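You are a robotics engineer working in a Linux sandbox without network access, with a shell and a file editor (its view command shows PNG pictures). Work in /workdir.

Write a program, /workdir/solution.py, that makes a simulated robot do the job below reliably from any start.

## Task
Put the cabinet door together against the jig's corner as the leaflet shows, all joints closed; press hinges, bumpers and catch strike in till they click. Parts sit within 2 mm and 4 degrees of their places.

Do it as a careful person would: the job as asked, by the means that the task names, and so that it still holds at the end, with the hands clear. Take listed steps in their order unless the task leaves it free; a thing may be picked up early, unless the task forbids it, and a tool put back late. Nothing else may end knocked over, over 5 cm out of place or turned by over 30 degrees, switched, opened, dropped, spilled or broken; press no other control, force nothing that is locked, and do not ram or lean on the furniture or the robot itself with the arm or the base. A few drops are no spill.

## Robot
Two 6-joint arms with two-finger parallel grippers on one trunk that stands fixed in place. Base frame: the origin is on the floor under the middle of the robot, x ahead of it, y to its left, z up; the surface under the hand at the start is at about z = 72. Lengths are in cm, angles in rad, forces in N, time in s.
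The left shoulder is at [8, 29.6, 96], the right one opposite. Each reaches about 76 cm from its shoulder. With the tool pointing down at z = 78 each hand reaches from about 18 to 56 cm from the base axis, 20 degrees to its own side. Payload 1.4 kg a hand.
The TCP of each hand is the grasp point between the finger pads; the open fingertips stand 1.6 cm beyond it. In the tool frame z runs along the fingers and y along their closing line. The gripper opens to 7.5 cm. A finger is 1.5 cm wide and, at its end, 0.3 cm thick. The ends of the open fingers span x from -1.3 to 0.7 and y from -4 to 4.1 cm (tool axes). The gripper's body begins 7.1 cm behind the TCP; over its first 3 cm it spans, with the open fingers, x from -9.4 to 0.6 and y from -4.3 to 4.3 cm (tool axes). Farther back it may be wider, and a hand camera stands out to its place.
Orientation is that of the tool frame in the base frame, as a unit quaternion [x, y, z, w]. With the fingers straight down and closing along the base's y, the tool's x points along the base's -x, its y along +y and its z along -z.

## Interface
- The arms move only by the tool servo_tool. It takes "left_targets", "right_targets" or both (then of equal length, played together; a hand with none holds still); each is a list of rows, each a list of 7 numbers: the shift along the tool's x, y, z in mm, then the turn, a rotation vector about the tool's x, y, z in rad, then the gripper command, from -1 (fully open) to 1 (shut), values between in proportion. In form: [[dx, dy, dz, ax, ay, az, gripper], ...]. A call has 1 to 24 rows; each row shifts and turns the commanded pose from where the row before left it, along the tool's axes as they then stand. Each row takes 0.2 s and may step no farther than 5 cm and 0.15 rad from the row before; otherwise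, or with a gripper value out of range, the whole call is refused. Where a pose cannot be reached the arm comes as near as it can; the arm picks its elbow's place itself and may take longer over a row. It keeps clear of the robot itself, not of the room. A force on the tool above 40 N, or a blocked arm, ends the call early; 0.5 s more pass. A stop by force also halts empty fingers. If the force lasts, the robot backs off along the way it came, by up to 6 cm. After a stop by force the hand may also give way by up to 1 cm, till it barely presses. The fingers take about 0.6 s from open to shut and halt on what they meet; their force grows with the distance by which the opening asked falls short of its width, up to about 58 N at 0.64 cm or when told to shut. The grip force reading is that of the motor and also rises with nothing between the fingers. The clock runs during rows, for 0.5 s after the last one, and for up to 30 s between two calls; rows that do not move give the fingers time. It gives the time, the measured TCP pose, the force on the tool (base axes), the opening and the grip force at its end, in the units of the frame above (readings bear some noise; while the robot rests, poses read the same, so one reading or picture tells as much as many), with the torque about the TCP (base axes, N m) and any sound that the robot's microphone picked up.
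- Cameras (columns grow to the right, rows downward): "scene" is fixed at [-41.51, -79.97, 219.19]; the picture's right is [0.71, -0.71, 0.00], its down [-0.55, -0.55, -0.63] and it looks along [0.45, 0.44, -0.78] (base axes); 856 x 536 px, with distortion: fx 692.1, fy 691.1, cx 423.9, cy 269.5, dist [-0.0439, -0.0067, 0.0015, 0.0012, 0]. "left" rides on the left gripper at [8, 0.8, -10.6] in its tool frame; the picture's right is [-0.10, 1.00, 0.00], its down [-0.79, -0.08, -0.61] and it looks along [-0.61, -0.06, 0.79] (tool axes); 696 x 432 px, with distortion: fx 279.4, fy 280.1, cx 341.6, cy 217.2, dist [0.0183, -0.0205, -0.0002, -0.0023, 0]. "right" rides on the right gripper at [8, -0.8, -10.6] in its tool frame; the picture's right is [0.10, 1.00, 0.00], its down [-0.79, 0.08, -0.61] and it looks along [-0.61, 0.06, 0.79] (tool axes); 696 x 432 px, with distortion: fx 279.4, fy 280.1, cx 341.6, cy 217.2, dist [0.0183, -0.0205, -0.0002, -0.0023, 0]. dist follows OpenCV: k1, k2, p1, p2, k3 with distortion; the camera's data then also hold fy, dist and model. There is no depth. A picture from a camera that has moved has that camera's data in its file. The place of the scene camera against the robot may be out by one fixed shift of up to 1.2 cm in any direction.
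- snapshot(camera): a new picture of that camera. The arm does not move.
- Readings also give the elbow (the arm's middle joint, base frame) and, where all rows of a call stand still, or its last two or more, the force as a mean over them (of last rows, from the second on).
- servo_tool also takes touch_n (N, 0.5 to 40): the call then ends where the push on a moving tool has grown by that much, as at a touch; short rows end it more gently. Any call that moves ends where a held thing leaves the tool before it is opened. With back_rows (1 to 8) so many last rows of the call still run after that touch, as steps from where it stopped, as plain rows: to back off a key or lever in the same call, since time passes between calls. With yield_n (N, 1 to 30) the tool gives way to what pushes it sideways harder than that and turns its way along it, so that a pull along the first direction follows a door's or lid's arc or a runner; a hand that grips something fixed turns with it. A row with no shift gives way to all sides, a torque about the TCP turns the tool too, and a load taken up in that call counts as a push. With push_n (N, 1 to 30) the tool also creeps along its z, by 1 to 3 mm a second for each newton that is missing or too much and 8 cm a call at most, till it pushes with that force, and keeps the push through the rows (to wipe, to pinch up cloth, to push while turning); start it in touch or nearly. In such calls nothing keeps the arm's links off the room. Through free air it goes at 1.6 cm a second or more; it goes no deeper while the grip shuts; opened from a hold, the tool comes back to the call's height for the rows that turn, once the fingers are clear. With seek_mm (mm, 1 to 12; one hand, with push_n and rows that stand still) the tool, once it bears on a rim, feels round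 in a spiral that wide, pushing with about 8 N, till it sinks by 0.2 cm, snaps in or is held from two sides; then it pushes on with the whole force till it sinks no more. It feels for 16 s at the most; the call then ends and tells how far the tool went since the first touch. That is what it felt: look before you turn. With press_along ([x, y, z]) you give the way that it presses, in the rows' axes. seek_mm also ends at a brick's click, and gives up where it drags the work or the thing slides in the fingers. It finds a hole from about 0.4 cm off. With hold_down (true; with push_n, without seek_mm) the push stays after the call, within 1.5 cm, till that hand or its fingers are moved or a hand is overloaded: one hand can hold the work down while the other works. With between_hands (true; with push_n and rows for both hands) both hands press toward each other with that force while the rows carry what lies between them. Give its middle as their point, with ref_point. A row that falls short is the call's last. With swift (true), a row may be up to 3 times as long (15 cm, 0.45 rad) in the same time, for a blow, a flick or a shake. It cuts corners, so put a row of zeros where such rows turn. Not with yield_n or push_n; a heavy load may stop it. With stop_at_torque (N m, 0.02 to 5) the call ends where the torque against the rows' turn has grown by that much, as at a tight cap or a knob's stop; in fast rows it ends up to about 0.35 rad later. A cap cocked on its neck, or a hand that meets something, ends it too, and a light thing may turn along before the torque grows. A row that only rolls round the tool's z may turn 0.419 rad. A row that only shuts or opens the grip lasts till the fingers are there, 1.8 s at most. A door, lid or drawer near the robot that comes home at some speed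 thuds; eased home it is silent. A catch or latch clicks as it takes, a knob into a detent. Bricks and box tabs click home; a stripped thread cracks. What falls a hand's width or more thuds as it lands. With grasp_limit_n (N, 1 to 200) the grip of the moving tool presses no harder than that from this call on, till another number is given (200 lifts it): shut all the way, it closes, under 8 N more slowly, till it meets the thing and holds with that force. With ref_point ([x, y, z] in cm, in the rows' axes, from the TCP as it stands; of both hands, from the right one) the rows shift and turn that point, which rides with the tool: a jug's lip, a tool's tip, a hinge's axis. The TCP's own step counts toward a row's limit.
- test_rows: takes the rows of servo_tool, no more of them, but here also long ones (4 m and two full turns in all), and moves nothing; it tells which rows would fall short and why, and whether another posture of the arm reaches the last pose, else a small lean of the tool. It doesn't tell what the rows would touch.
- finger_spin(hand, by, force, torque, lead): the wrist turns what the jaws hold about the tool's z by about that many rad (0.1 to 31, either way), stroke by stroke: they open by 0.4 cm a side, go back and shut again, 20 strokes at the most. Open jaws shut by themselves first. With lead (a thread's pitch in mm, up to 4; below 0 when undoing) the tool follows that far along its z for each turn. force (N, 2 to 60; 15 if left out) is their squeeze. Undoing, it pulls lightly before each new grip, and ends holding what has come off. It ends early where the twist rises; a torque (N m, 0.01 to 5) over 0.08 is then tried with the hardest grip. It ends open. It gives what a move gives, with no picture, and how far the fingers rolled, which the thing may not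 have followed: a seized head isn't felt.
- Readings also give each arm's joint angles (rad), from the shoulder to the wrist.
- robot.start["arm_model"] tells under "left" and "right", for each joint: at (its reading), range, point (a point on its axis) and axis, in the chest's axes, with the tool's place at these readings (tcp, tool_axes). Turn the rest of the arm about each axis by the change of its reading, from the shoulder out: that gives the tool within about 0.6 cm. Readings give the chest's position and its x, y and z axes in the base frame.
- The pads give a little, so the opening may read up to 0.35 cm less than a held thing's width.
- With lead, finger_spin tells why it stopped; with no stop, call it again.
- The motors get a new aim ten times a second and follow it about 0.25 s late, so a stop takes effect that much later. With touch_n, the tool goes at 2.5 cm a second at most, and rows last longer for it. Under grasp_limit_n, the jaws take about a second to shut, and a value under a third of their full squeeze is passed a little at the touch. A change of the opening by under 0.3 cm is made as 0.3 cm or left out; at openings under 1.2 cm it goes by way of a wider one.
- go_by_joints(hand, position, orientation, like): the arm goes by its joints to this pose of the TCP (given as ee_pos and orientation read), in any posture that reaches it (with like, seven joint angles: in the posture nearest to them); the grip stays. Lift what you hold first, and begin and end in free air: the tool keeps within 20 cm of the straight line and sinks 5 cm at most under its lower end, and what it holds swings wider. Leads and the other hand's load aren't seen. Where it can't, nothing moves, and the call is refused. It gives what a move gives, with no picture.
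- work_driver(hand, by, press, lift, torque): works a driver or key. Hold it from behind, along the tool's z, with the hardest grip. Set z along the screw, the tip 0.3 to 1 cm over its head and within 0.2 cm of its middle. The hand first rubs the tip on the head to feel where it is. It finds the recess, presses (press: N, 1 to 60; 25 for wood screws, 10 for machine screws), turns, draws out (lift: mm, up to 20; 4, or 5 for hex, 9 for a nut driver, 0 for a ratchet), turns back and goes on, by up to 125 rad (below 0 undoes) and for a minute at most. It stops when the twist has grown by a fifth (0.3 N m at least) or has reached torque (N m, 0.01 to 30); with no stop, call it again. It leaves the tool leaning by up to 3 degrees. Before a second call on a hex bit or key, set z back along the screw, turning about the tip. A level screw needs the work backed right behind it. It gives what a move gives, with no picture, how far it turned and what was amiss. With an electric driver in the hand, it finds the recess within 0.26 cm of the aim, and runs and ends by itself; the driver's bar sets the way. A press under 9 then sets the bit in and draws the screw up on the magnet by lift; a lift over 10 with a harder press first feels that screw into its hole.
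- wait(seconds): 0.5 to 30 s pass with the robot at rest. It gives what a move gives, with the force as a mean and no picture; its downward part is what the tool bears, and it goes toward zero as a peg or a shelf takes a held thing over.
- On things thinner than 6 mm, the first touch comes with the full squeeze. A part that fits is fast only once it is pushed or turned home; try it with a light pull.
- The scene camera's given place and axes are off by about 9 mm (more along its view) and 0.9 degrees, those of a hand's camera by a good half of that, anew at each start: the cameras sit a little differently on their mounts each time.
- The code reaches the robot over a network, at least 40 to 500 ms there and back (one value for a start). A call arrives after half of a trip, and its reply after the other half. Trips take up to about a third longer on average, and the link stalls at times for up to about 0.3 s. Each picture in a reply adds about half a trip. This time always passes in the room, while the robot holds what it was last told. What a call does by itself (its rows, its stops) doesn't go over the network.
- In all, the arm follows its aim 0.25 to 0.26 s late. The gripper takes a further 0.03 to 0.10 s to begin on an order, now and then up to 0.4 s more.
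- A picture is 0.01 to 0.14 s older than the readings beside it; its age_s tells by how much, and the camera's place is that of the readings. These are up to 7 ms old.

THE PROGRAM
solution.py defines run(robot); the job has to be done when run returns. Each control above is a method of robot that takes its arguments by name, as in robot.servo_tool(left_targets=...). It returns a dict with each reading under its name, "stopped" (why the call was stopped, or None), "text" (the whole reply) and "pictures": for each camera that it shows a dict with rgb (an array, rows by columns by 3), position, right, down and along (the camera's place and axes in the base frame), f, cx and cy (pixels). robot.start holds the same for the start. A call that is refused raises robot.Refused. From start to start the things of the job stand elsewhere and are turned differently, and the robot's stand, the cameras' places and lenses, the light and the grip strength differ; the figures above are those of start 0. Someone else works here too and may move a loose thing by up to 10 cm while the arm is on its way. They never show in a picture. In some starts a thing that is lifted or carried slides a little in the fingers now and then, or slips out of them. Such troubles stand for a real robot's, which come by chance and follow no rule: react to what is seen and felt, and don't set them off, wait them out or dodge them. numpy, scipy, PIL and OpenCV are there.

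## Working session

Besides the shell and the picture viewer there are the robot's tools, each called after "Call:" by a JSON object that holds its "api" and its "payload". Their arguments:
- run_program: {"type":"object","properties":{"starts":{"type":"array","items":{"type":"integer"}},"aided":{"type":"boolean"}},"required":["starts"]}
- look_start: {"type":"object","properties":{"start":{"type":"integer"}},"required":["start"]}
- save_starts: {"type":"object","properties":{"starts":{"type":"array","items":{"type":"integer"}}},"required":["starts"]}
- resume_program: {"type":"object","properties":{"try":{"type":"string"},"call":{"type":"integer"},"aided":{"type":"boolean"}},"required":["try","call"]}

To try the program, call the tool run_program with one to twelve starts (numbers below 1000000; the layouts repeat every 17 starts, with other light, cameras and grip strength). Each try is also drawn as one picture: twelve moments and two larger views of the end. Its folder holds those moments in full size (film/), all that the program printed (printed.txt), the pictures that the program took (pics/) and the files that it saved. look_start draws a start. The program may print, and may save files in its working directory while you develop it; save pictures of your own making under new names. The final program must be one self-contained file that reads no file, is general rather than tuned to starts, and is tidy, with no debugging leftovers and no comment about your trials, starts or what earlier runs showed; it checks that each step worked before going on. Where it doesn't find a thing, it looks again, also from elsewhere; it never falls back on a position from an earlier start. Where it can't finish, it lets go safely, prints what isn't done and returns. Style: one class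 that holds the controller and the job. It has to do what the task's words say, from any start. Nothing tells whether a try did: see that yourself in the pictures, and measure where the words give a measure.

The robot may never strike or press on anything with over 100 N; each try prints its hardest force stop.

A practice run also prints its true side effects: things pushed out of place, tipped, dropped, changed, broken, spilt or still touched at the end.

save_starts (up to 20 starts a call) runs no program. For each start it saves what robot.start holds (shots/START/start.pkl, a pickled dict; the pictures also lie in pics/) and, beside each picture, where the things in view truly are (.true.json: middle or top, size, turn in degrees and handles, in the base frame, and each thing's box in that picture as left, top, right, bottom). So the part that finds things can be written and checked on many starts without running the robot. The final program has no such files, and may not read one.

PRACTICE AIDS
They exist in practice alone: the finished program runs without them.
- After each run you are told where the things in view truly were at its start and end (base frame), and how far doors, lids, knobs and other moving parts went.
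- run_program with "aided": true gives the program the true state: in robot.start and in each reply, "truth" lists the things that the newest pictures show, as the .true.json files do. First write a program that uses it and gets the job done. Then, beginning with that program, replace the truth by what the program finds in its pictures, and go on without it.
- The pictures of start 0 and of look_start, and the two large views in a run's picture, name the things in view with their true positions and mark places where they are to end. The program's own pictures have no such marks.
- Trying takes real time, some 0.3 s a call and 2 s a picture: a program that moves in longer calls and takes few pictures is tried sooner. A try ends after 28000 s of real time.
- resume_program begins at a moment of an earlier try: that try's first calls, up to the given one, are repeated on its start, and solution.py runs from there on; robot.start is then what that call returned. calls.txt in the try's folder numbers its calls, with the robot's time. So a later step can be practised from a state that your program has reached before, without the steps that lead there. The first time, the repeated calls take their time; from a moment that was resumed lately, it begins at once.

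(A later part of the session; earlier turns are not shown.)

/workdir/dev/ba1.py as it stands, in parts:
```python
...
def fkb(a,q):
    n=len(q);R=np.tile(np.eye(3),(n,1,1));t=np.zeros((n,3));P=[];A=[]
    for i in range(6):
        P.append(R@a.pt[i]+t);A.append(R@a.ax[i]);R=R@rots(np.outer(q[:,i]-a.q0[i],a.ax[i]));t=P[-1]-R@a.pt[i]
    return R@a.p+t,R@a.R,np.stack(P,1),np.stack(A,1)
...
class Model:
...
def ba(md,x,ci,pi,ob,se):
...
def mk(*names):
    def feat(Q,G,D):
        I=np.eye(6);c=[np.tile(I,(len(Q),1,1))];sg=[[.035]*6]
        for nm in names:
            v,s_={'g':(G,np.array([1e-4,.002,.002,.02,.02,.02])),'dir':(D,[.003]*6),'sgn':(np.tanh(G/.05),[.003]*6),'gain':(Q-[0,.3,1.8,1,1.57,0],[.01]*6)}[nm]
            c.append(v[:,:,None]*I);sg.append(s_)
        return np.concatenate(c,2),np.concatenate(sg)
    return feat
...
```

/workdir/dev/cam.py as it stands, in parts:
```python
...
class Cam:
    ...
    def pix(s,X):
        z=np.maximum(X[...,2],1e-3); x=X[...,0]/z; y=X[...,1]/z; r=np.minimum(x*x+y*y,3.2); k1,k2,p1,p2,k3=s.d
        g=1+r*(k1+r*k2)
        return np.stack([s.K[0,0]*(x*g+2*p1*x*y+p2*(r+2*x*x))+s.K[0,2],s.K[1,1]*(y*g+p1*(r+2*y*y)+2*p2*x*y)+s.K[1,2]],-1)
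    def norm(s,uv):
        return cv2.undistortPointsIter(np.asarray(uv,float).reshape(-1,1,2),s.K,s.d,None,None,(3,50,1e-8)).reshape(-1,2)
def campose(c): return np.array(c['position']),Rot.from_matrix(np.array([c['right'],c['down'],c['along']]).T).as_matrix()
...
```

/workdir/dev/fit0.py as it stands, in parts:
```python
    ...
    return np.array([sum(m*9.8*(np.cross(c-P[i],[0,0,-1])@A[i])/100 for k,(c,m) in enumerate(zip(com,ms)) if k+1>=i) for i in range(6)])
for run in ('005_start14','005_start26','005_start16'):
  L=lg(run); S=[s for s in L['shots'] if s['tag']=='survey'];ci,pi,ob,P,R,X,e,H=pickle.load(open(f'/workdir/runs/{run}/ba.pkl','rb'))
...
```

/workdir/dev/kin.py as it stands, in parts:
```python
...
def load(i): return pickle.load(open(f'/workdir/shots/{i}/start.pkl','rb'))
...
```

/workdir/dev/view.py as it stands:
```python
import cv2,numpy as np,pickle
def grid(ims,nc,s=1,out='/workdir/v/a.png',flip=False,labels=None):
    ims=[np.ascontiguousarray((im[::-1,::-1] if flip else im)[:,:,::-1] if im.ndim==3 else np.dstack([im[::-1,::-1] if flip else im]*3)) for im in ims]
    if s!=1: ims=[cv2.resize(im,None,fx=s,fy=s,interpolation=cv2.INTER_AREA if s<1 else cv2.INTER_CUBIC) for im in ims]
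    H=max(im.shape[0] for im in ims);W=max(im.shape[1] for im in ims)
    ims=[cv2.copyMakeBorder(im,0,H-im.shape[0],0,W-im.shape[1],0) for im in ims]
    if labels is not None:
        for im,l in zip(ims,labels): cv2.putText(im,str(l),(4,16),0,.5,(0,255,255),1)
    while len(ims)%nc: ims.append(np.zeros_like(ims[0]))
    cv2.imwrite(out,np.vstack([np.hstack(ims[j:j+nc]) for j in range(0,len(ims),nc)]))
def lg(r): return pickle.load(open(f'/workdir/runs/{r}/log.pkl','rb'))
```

View /workdir/v/a.png

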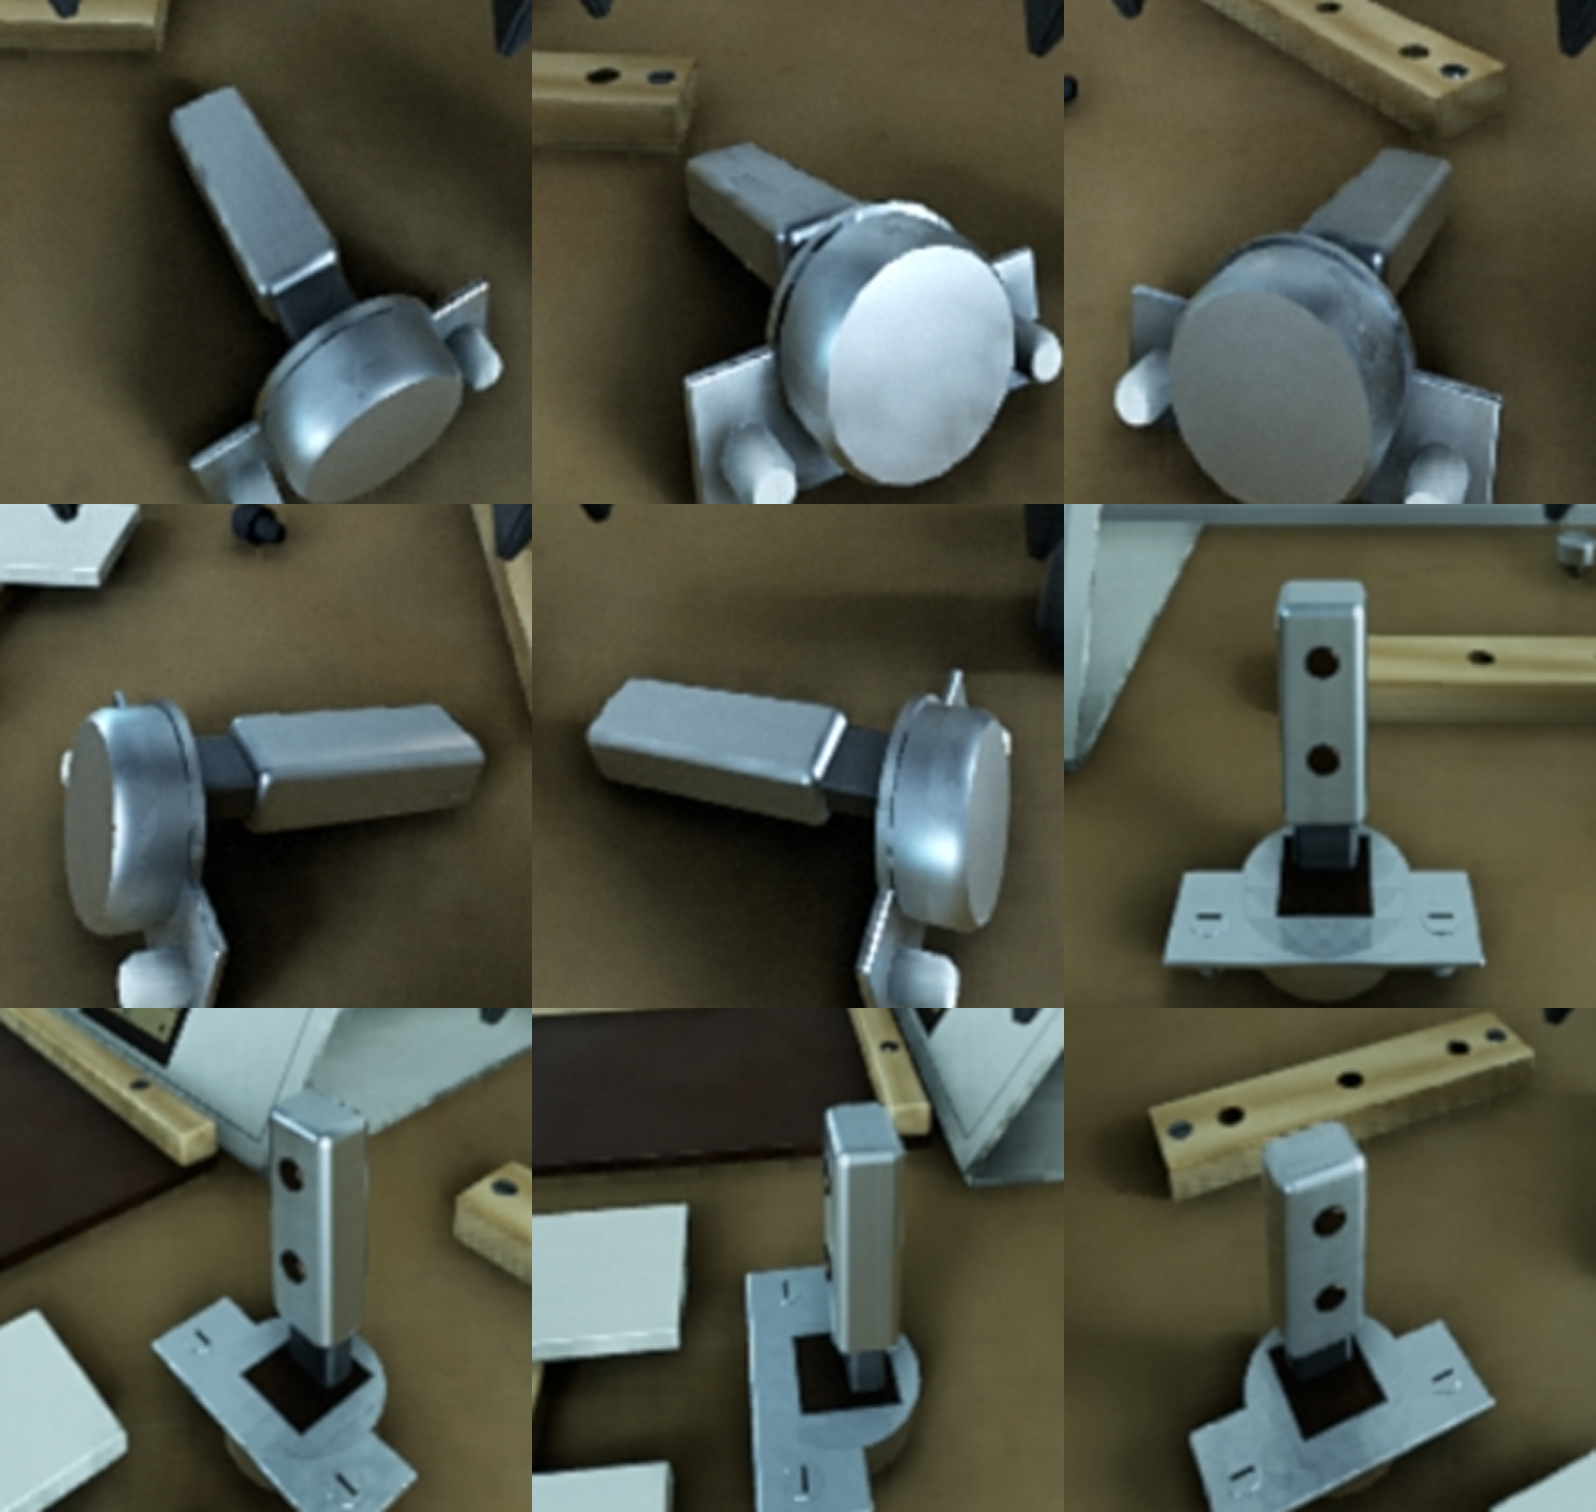

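View /workdir/v/b.png

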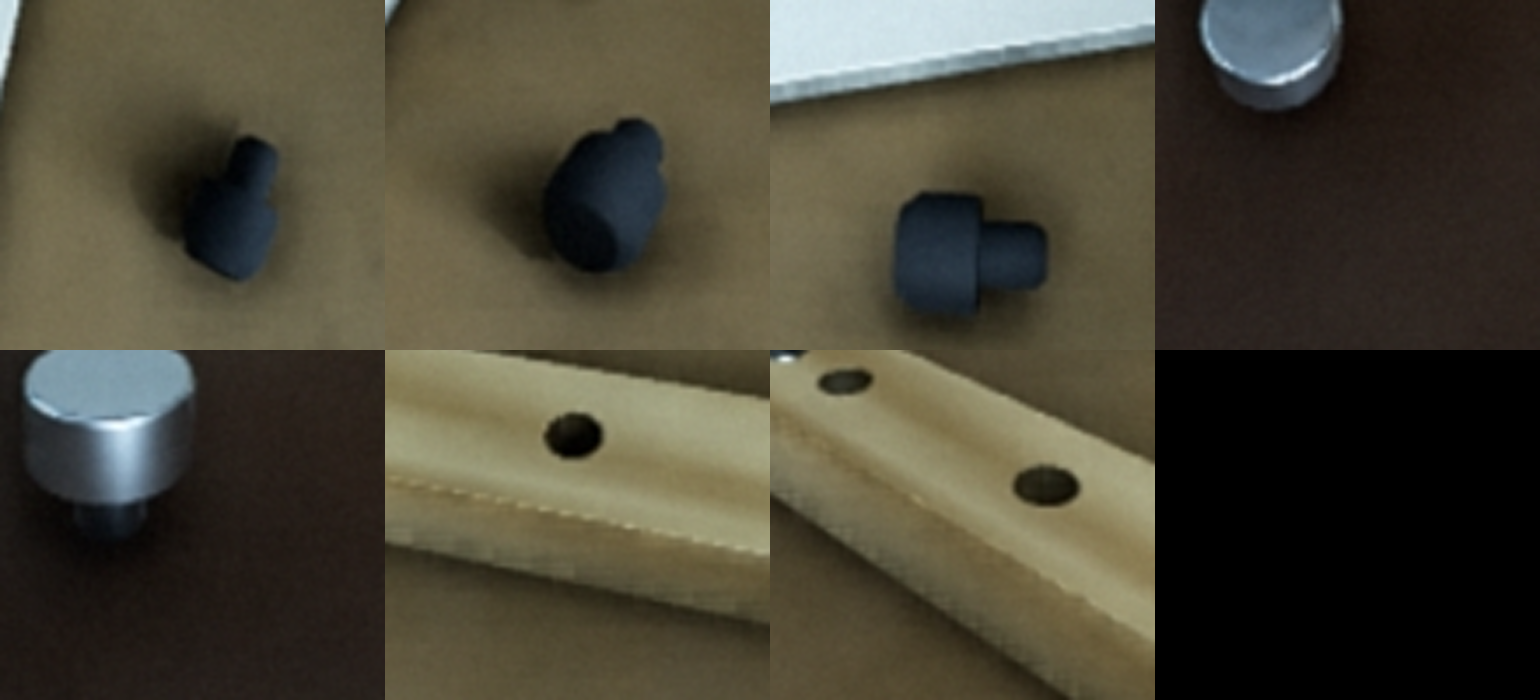

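```bash
cd /workdir/dev; python3 - <<'E'
from view import *
L=lg('006_start16')['shots']
S=[s for s in L if s['tag'] in('plank','rail','stileend','cup','corner','fenceend')]
S=[S[i] for i in (1,2,3,4,6,7,9,10,13)]
grid([s['pic']['rgb'][0:200,200:490] for s in S],3,s=1.9,flip=True)
E
```

```text
(no output)
```

View /workdir/v/a.png

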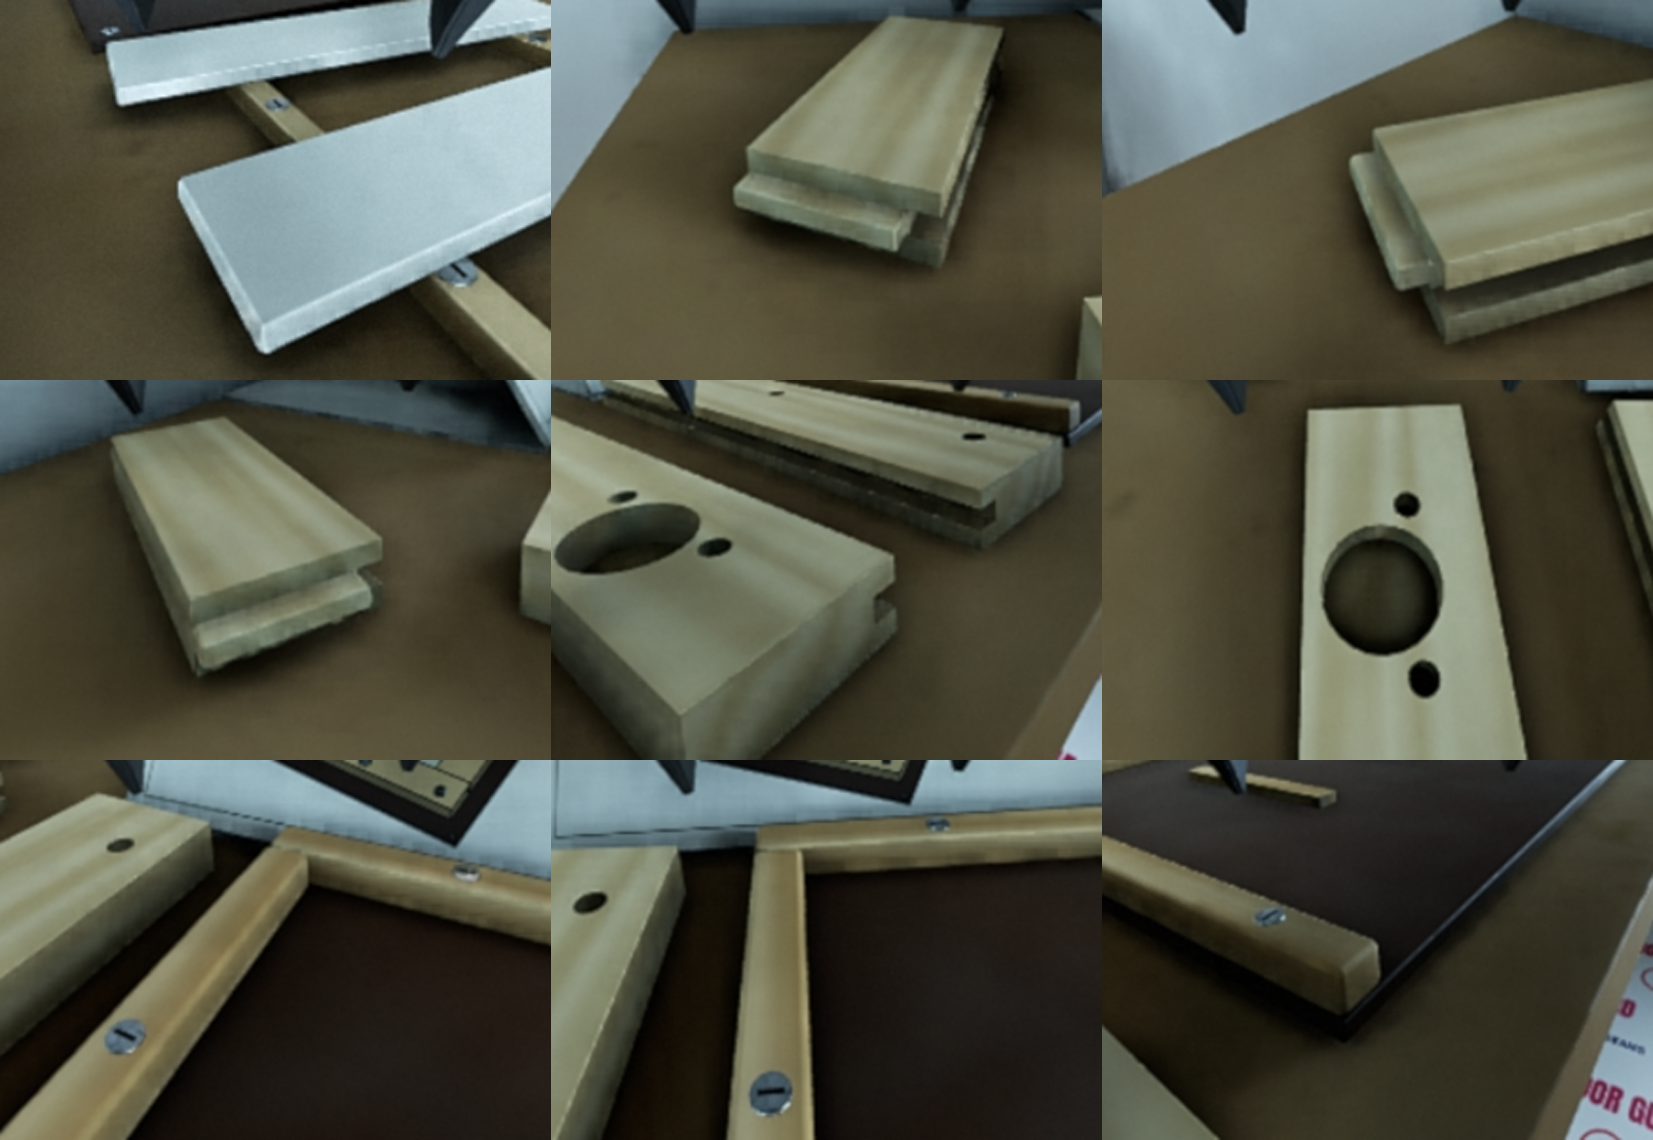

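```bash
cd /workdir/dev; python3 - <<'E'
from cam import *
L=lg('006_start1')['shots']
S=[s for s in L if s['tag']=='finger' and s['hand']=='left']
ims=[]
for s in S[:2]:
    print(s['read']['left_opening'])
    im=s['pic']['rgb'];g=im.mean(2);m=(g<(np.percentile(g,80)+50)/2).astype(np.uint8)
    c=max(cv2.findContours(m,cv2.RETR_EXTERNAL,cv2.CHAIN_APPROX_NONE)[0],key=len);c=cv2.approxPolyDP(c,1.1,True)[:,0]
    print(c.tolist())
    big=cv2.resize((255*(im/255.)**.6).astype(np.uint8),None,fx=3,fy=3,interpolation=cv2.INTER_CUBIC)
    for k,(u,v) in enumerate(c): cv2.circle(big,(u*3+1,v*3+1),2,(255,0,0),-1);cv2.putText(big,str(k),(u*3+4,v*3),0,.5,(255,0,0),1)
    ims.append(big[480:,250:1900])
grid(ims[:1],1)
print([ (s['hand'],s['read'][s['hand']+'_opening']) for s in lg('005_start14')['shots'][:8]])
E
```

```text
7.5
[[567, 339], [537, 293], [523, 275], [442, 211], [411, 175], [407, 177], [406, 195], [412, 245], [420, 289], [423, 316], [425, 321], [423, 324], [341, 329], [333, 334], [333, 361], [330, 367], [259, 370], [258, 332], [261, 284], [262, 221], [260, 199], [256, 189], [252, 188], [219, 228], [127, 309], [111, 332], [112, 337], [181, 399], [182, 402], [177, 415], [180, 418], [179, 425], [186, 431], [501, 431], [496, 417], [498, 410], [514, 407], [520, 402], [566, 343]]
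4.0
[[497, 343], [470, 286], [463, 277], [393, 208], [380, 184], [375, 178], [372, 179], [372, 201], [378, 258], [387, 318], [387, 324], [385, 326], [296, 331], [294, 329], [296, 240], [295, 210], [291, 187], [287, 185], [266, 218], [180, 307], [168, 329], [169, 334], [201, 371], [199, 373], [192, 373], [190, 375], [190, 381], [183, 392], [182, 401], [177, 415], [195, 431], [501, 431], [496, 413], [503, 404], [503, 399], [499, 391], [495, 375], [489, 366], [490, 360], [497, 347]]
[('left', 7.5), ('right', 7.5), ('left', 5.0), ('right', 5.0), ('left', 2.5), ('right', 2.5), ('left', 0.0), ('right', 0.0)]
```

View /workdir/v/a.png

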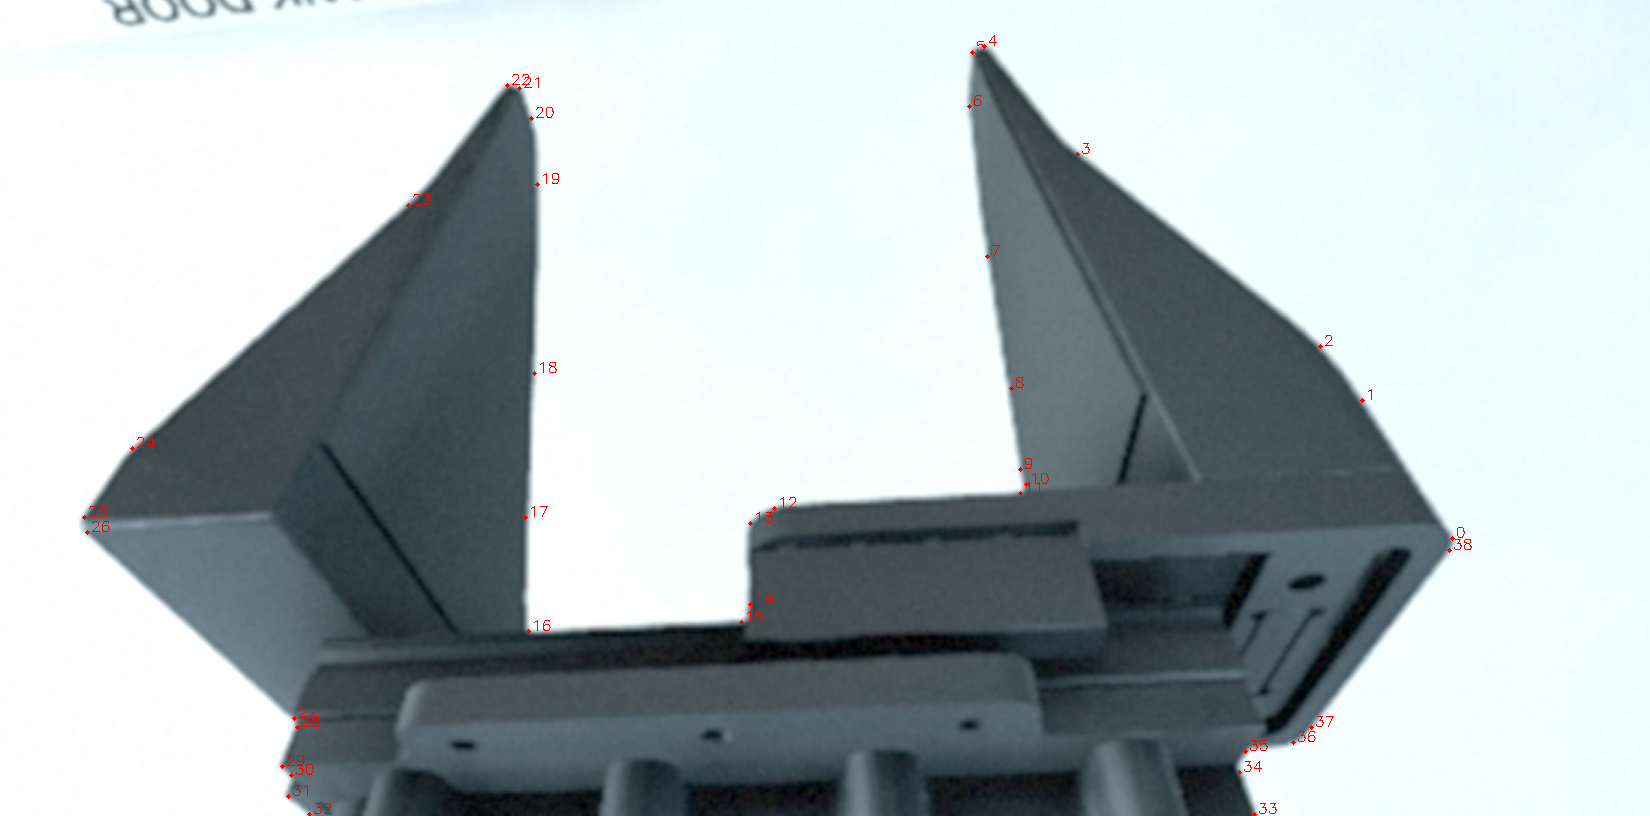

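```bash
cd /workdir/dev; cat > finger.py <<'E'
from ba1 import *
from scipy.ndimage import map_coordinates
from scipy.optimize import least_squares
def sdf(rgb):
    g=cv2.resize(rgb.mean(2).astype(np.float32),None,fx=3,fy=3,interpolation=cv2.INTER_CUBIC)
    t=cv2.threshold(rgb.mean(2).astype(np.uint8),0,1,cv2.THRESH_OTSU)[0]
    k=np.ones((25,25),np.uint8);lo=cv2.blur(cv2.erode(g,k),(9,9));hi=cv2.blur(cv2.dilate(g,k),(9,9))
    m=(g<np.where((lo<t)&(hi>t)&(hi-lo>70),(lo+hi)/2,t)).astype(np.uint8)
    n,lab,st,_=cv2.connectedComponentsWithStats(m);m=(lab==1+st[1:,4].argmax()).astype(np.uint8)
    m=cv2.drawContours(m,cv2.findContours(m,cv2.RETR_EXTERNAL,cv2.CHAIN_APPROX_NONE)[0],-1,1,-1)
    return cv2.GaussianBlur(cv2.distanceTransform(1-m,cv2.DIST_L2,5)-cv2.distanceTransform(m,cv2.DIST_L2,5)+(m-.5),(0,0),1.2)/3
def nominal(h):
    s=1 if h=='left' else -1
    r=np.array([-.0975*s,.9952,0]);a=np.array([-.6083,-.0596*s,.7915]);return np.array([8,.8*s,-10.6]),Rot.from_matrix(np.array([r,np.cross(a,r),a]).T).as_matrix()
if __name__=='__main__':
  G=[]
  for run in ('005_start14','005_start26','005_start16','006_start1'):
    L=lg(run);S=[s for s in L['shots'] if s['tag']=='survey'];md=Model(L,S,mk('g','dir'))
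    x=pickle.load(open(f'/workdir/runs/{run}/ba.pkl','rb'))[0] if run[2]=='5' else None
    for m,h in enumerate(('left','right')):
        print(md.mt[h],md.mR[h].T.ravel().round(4))
        ims=[(s['read'][h+'_opening'],sdf(s['pic']['rgb']),s['pic']['rgb']) for s in L['shots'] if s['tag']=='finger' and s['hand']==h and s['read'][h+'_opening']>3.5]
        G.append((h,ims,None if x is None else x[(m+1)*md.k-6:(m+1)*md.k]+np.r_[md.mt[h]-nominal(h)[0],log(md.mR[h]@nominal(h)[1].T)]))
  cam=Cam(S[0]['pic'])
  # side, pixel, x guess
  seg=[(-1,(130,306),.8,(214,233),.5),(-1,(226,219),.6,(249,191.5),.4),(-1,(262,215),-1.7,(259.5,310),-6.5),(-1,(117,342),.8,(165,385),-1),
       (1,(448,215),.5,(518,270),.8),(1,(414,179),.4,(433,201),.6),(1,(407,205),-1.6,(418,280),-5),(1,(541,299),.8,(563,333),.8),(1,(562,349),.8,(530,389),-1),(1,(415,324.5),.8,(348,329),.8),(1,(333,338),.8,(333,357),.8)]
  t0,R0=nominal('left');V=[]
  for s,a,xa,b,xb in seg:
    for uv,xx in((a,xa),(b,xb)):
        d=R0@np.r_[cam.norm(uv)[0],1];V.append(t0+d*(xx-t0[0])/d[0]-[0,s*3.75,0])
  V0=np.array(V).reshape(-1,2,3);side=np.array([s[0] for s in seg]);tt=np.linspace(0,1,7)[None,:,None]
  def proj(V,h,y,w):
    t,R=nominal(h);X=(V[:,:1]*(1-tt)+V[:,1:]*tt+side[:,None,None]*[0,w/2,0]).reshape(-1,3)*[1,1 if h=='left' else -1,1]
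    return cam.pix((X-t-y[:3])@rot(y[3:])@R)
  def res1(V,g,y): return np.concatenate([map_coordinates(D,(proj(V,g[0],y,w)*3+1).T[::-1],order=1,mode='nearest') for w,D,_ in g[1]])
  Y=np.array([least_squares(lambda y:np.r_[res1(V0,g,y),y/np.r_[[.8]*3,[.012]*3]*2],np.zeros(6),loss='soft_l1',diff_step=None,x_scale=[1,1,1,.02,.02,.02]).x for g in G])
  ax=V0[:,1]-V0[:,0];ax/=np.linalg.norm(ax,axis=1)[:,None]
  def f(z):
    V=z[48:].reshape(-1,2,3);Y=z[:48].reshape(8,6);out=[res1(V,g,y)/.4 for g,y in zip(G,Y)]
    for g,y in zip(G,Y):
        out.append(y/np.r_[[.8]*3,[.012]*3])
        if g[2] is not None:
            yy=y-g[2]; yy[:3]-=np.cross([0,0,yy[5]],nominal(g[0])[0]+[4.4,0,0]); out.append(yy/[.04,.03,.08,.002,.002,.012])
    out+=[(V-V0).ravel()/2,np.einsum('sij,sj->si',V-V0,ax).ravel()/.3]
    return np.concatenate(out)
  r=least_squares(f,np.r_[Y.ravel(),V0.ravel()],loss='soft_l1',x_scale=np.r_[np.tile([1,1,1,.02,.02,.02],8),np.ones(V0.size)],max_nfev=40)
  V=r.x[48:].reshape(-1,2,3);Y=r.x[:48].reshape(8,6)
  for g,y in zip(G,Y): print(g[0],y[:3],np.degrees(y[3:]),None if g[2] is None else (g[2][:3],np.degrees(g[2][3:])),'rms',res1(V,g,y).std())
  print(np.c_[side,V.reshape(-1,6)]); pickle.dump((side,V),open('fingers.pkl','wb'))
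  ims=[]
  for g,y in list(zip(G,Y))[3:7]:
    w,D,im=g[1][1];im=im.copy()
    for u in proj(V,g[0],y,w): cv2.circle(im,tuple(np.round(u).astype(int)),1,(255,0,0),-1)
    ims.append(im[140:,80:620])
  grid(ims,2)
E
time python3 finger.py
```

```text
[  7.879   0.711 -10.649] [-0.098  0.995  0.    -0.787 -0.077 -0.612 -0.61  -0.06   0.79 ]
[  7.926  -0.766 -10.6  ] [ 0.098  0.995  0.    -0.787  0.077 -0.612 -0.609  0.06   0.791]
[  7.881   0.727 -10.643] [-0.097  0.995  0.001 -0.787 -0.076 -0.612 -0.609 -0.06   0.791]
[  7.932  -0.762 -10.599] [ 0.098  0.995  0.001 -0.787  0.078 -0.612 -0.609  0.059  0.791]
[  7.86    0.861 -10.644] [-0.097  0.995 -0.001 -0.786 -0.077 -0.613 -0.61  -0.059  0.79 ]
[  7.967  -0.748 -10.596] [ 0.098  0.995 -0.001 -0.786  0.077 -0.613 -0.61   0.06   0.79 ]
[  7.855   0.757 -10.64 ] [-0.097  0.995  0.    -0.788 -0.076 -0.611 -0.608 -0.059  0.792]
[  7.945  -0.748 -10.597] [ 0.099  0.995 -0.    -0.788  0.078 -0.611 -0.608  0.06   0.791]
left [-0.786 -0.139  0.471] [ 0.493  0.306 -0.276] (array([-0.834, -0.176,  0.374]), array([ 0.535,  0.24 , -0.374])) rms 0.16127305037638842
right [-0.283  0.54   0.494] [0.154 0.048 0.007] (array([-0.254,  0.609,  0.534]), array([0.288, 0.094, 0.189])) rms 0.15745828282821153
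left [-0.029 -0.055  0.403] [ 0.122 -0.696  0.161] (array([-0.034, -0.08 ,  0.268]), array([ 0.182, -0.706, -0.085])) rms 0.222500842890601
right [-0.945  0.147  0.243] [-0.332 -1.165 -0.174] (array([-0.89 ,  0.16 ,  0.305]), array([-0.134, -1.139, -0.186])) rms 0.17732555060832747
left [ 0.66  -0.344 -0.925] [-0.206 -0.474 -0.239] (array([ 0.543, -0.144, -1.167]), array([-0.182, -0.521, -0.016])) rms 0.12542840752319792
right [-0.543  0.303 -0.126] [ 0.02  -0.283 -0.085] (array([-0.518,  0.363,  0.061]), array([ 0.037, -0.31 ,  0.218])) rms 0.15748705932014567
left [-0.415  0.266 -0.018] [-0.223 -0.102 -0.518] None rms 0.15918301842685614
right [0.059 0.032 0.076] [-0.017 -0.121  0.054] None rms 0.14188080431740582
[[-1.     0.557 -2.436 -5.194  0.541 -0.958 -1.645]
 [-1.     0.542 -0.671 -0.587  0.552 -0.315  1.345]
 [-1.    -1.2   -0.053  0.831 -4.027 -0.222 -2.278]
 [-1.     0.416 -2.514 -6.272 -1.285 -2.533 -6.26 ]
 [ 1.     0.534  0.84  -1.579  0.544  2.139 -4.687]
 [ 1.     0.534  0.234  1.331  0.526  0.557 -0.415]
 [ 1.    -1.037 -0.055  0.935 -3.404  0.069 -1.628]
 [ 1.     0.364  2.42  -5.747  0.358  2.427 -6.75 ]
 [ 1.     0.138  2.497 -6.941 -0.619  2.501 -6.939]
 [ 1.     0.629 -1.503 -6.466  0.616 -2.775 -6.46 ]
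 [ 1.     0.64  -2.767 -6.474  0.645 -2.766 -6.477]]
real	1m13.018s
user	1m9.703s
sys	0m1.286s
```

```bash
cd /workdir/dev; python3 - <<'E'
from ba1 import *
for run in ('005_start14','005_start26','005_start16'):
  L=lg(run)
  for h in('left','right'):
    S=[s for s in L['shots'] if s['tag']=='survey' and s['hand']==h];a=Arm(L['start'],h)
    p=np.array([s['read'][h+'_ee_pos'] for s in S]);R=Rot.from_quat([s['read'][h+'_orientation'] for s in S]).as_matrix()
    cp=np.array([campose(s['pic'])[0] for s in S]);cR=np.array([campose(s['pic'])[1] for s in S])
    m=np.einsum('nji,nj->ni',R,cp-p);mr=log(R.transpose(0,2,1)@cR@(R[0].T@cR[0]).T)
    pf,Rf,_,_=fkb(a,np.array([np.array(s['read'][h+'_joint angles'])[J] for s in S]))
    c=np.array([s['cmd'][0] for s in S]);cr=np.array([s['cmd'][1] for s in S])
    print(run,h,'mount',m.mean(0),m.std(0),np.degrees(mr.std(0)),'fk-ee',(pf-p).mean(0),(pf-p).std(0),'cmd',(p-c).mean(0),(p-c).std(0),np.degrees(log(R@cr.transpose(0,2,1))).std(0))
    print('   ',Rot.from_matrix(R.transpose(0,2,1)@cR).mean().as_matrix().T.ravel().round(4).tolist())
E
```

```text
005_start14 left mount [  7.882   0.707 -10.641] [0.064 0.066 0.024] [0.051 0.043 0.051] fk-ee [-0.01   0.002 -0.01 ] [0.027 0.021 0.03 ] cmd [-0.083 -0.006 -0.012] [0.13  0.136 0.141] [0.191 0.236 0.312]
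    [-0.0972, 0.9953, 0.0002, -0.7869, -0.0767, -0.6123, -0.6094, -0.0597, 0.7906]
005_start14 right mount [  7.922  -0.767 -10.598] [0.024 0.031 0.018] [0.044 0.05  0.054] fk-ee [-0.002  0.002 -0.001] [0.022 0.022 0.021] cmd [-0.053 -0.005  0.031] [0.107 0.135 0.12 ] [0.234 0.281 0.295]
    [0.0976, 0.9952, 0.0001, -0.7869, 0.0773, -0.6122, -0.6093, 0.0597, 0.7907]
005_start26 left mount [  7.887   0.728 -10.633] [0.046 0.057 0.023] [0.048 0.05  0.05 ] fk-ee [-0.001 -0.004 -0.01 ] [0.023 0.026 0.029] cmd [-0.026 -0.008 -0.023] [0.089 0.071 0.108] [0.237 0.324 0.255]
    [-0.0974, 0.9952, 0.0007, -0.7872, -0.0766, -0.6119, -0.609, -0.0602, 0.7909]
005_start26 right mount [  7.932  -0.767 -10.606] [0.026 0.023 0.016] [0.05  0.068 0.05 ] fk-ee [ 0.004 -0.004  0.01 ] [0.026 0.023 0.021] cmd [-0.02  -0.043  0.033] [0.062 0.09  0.108] [0.216 0.323 0.274]
    [0.0977, 0.9952, 0.001, -0.7871, 0.0779, -0.6119, -0.6091, 0.0589, 0.7909]
005_start16 left mount [  7.862   0.848 -10.646] [0.065 0.073 0.03 ] [0.075 0.056 0.054] fk-ee [-0.001 -0.007  0.   ] [0.031 0.025 0.026] cmd [-0.076  0.012  0.013] [0.13  0.124 0.154] [0.3   0.32  0.327]
    [-0.097, 0.9953, -0.0011, -0.7867, -0.0773, -0.6125, -0.6097, -0.0586, 0.7905]
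005_start16 right mount [  7.967  -0.748 -10.594] [0.037 0.034 0.011] [0.066 0.06  0.065] fk-ee [-0.002  0.008 -0.003] [0.027 0.024 0.026] cmd [-0.032 -0.069  0.039] [0.073 0.102 0.13 ] [0.254 0.331 0.255]
    [0.098, 0.9952, -0.0008, -0.7865, 0.077, -0.6128, -0.6098, 0.0607, 0.7903]
```

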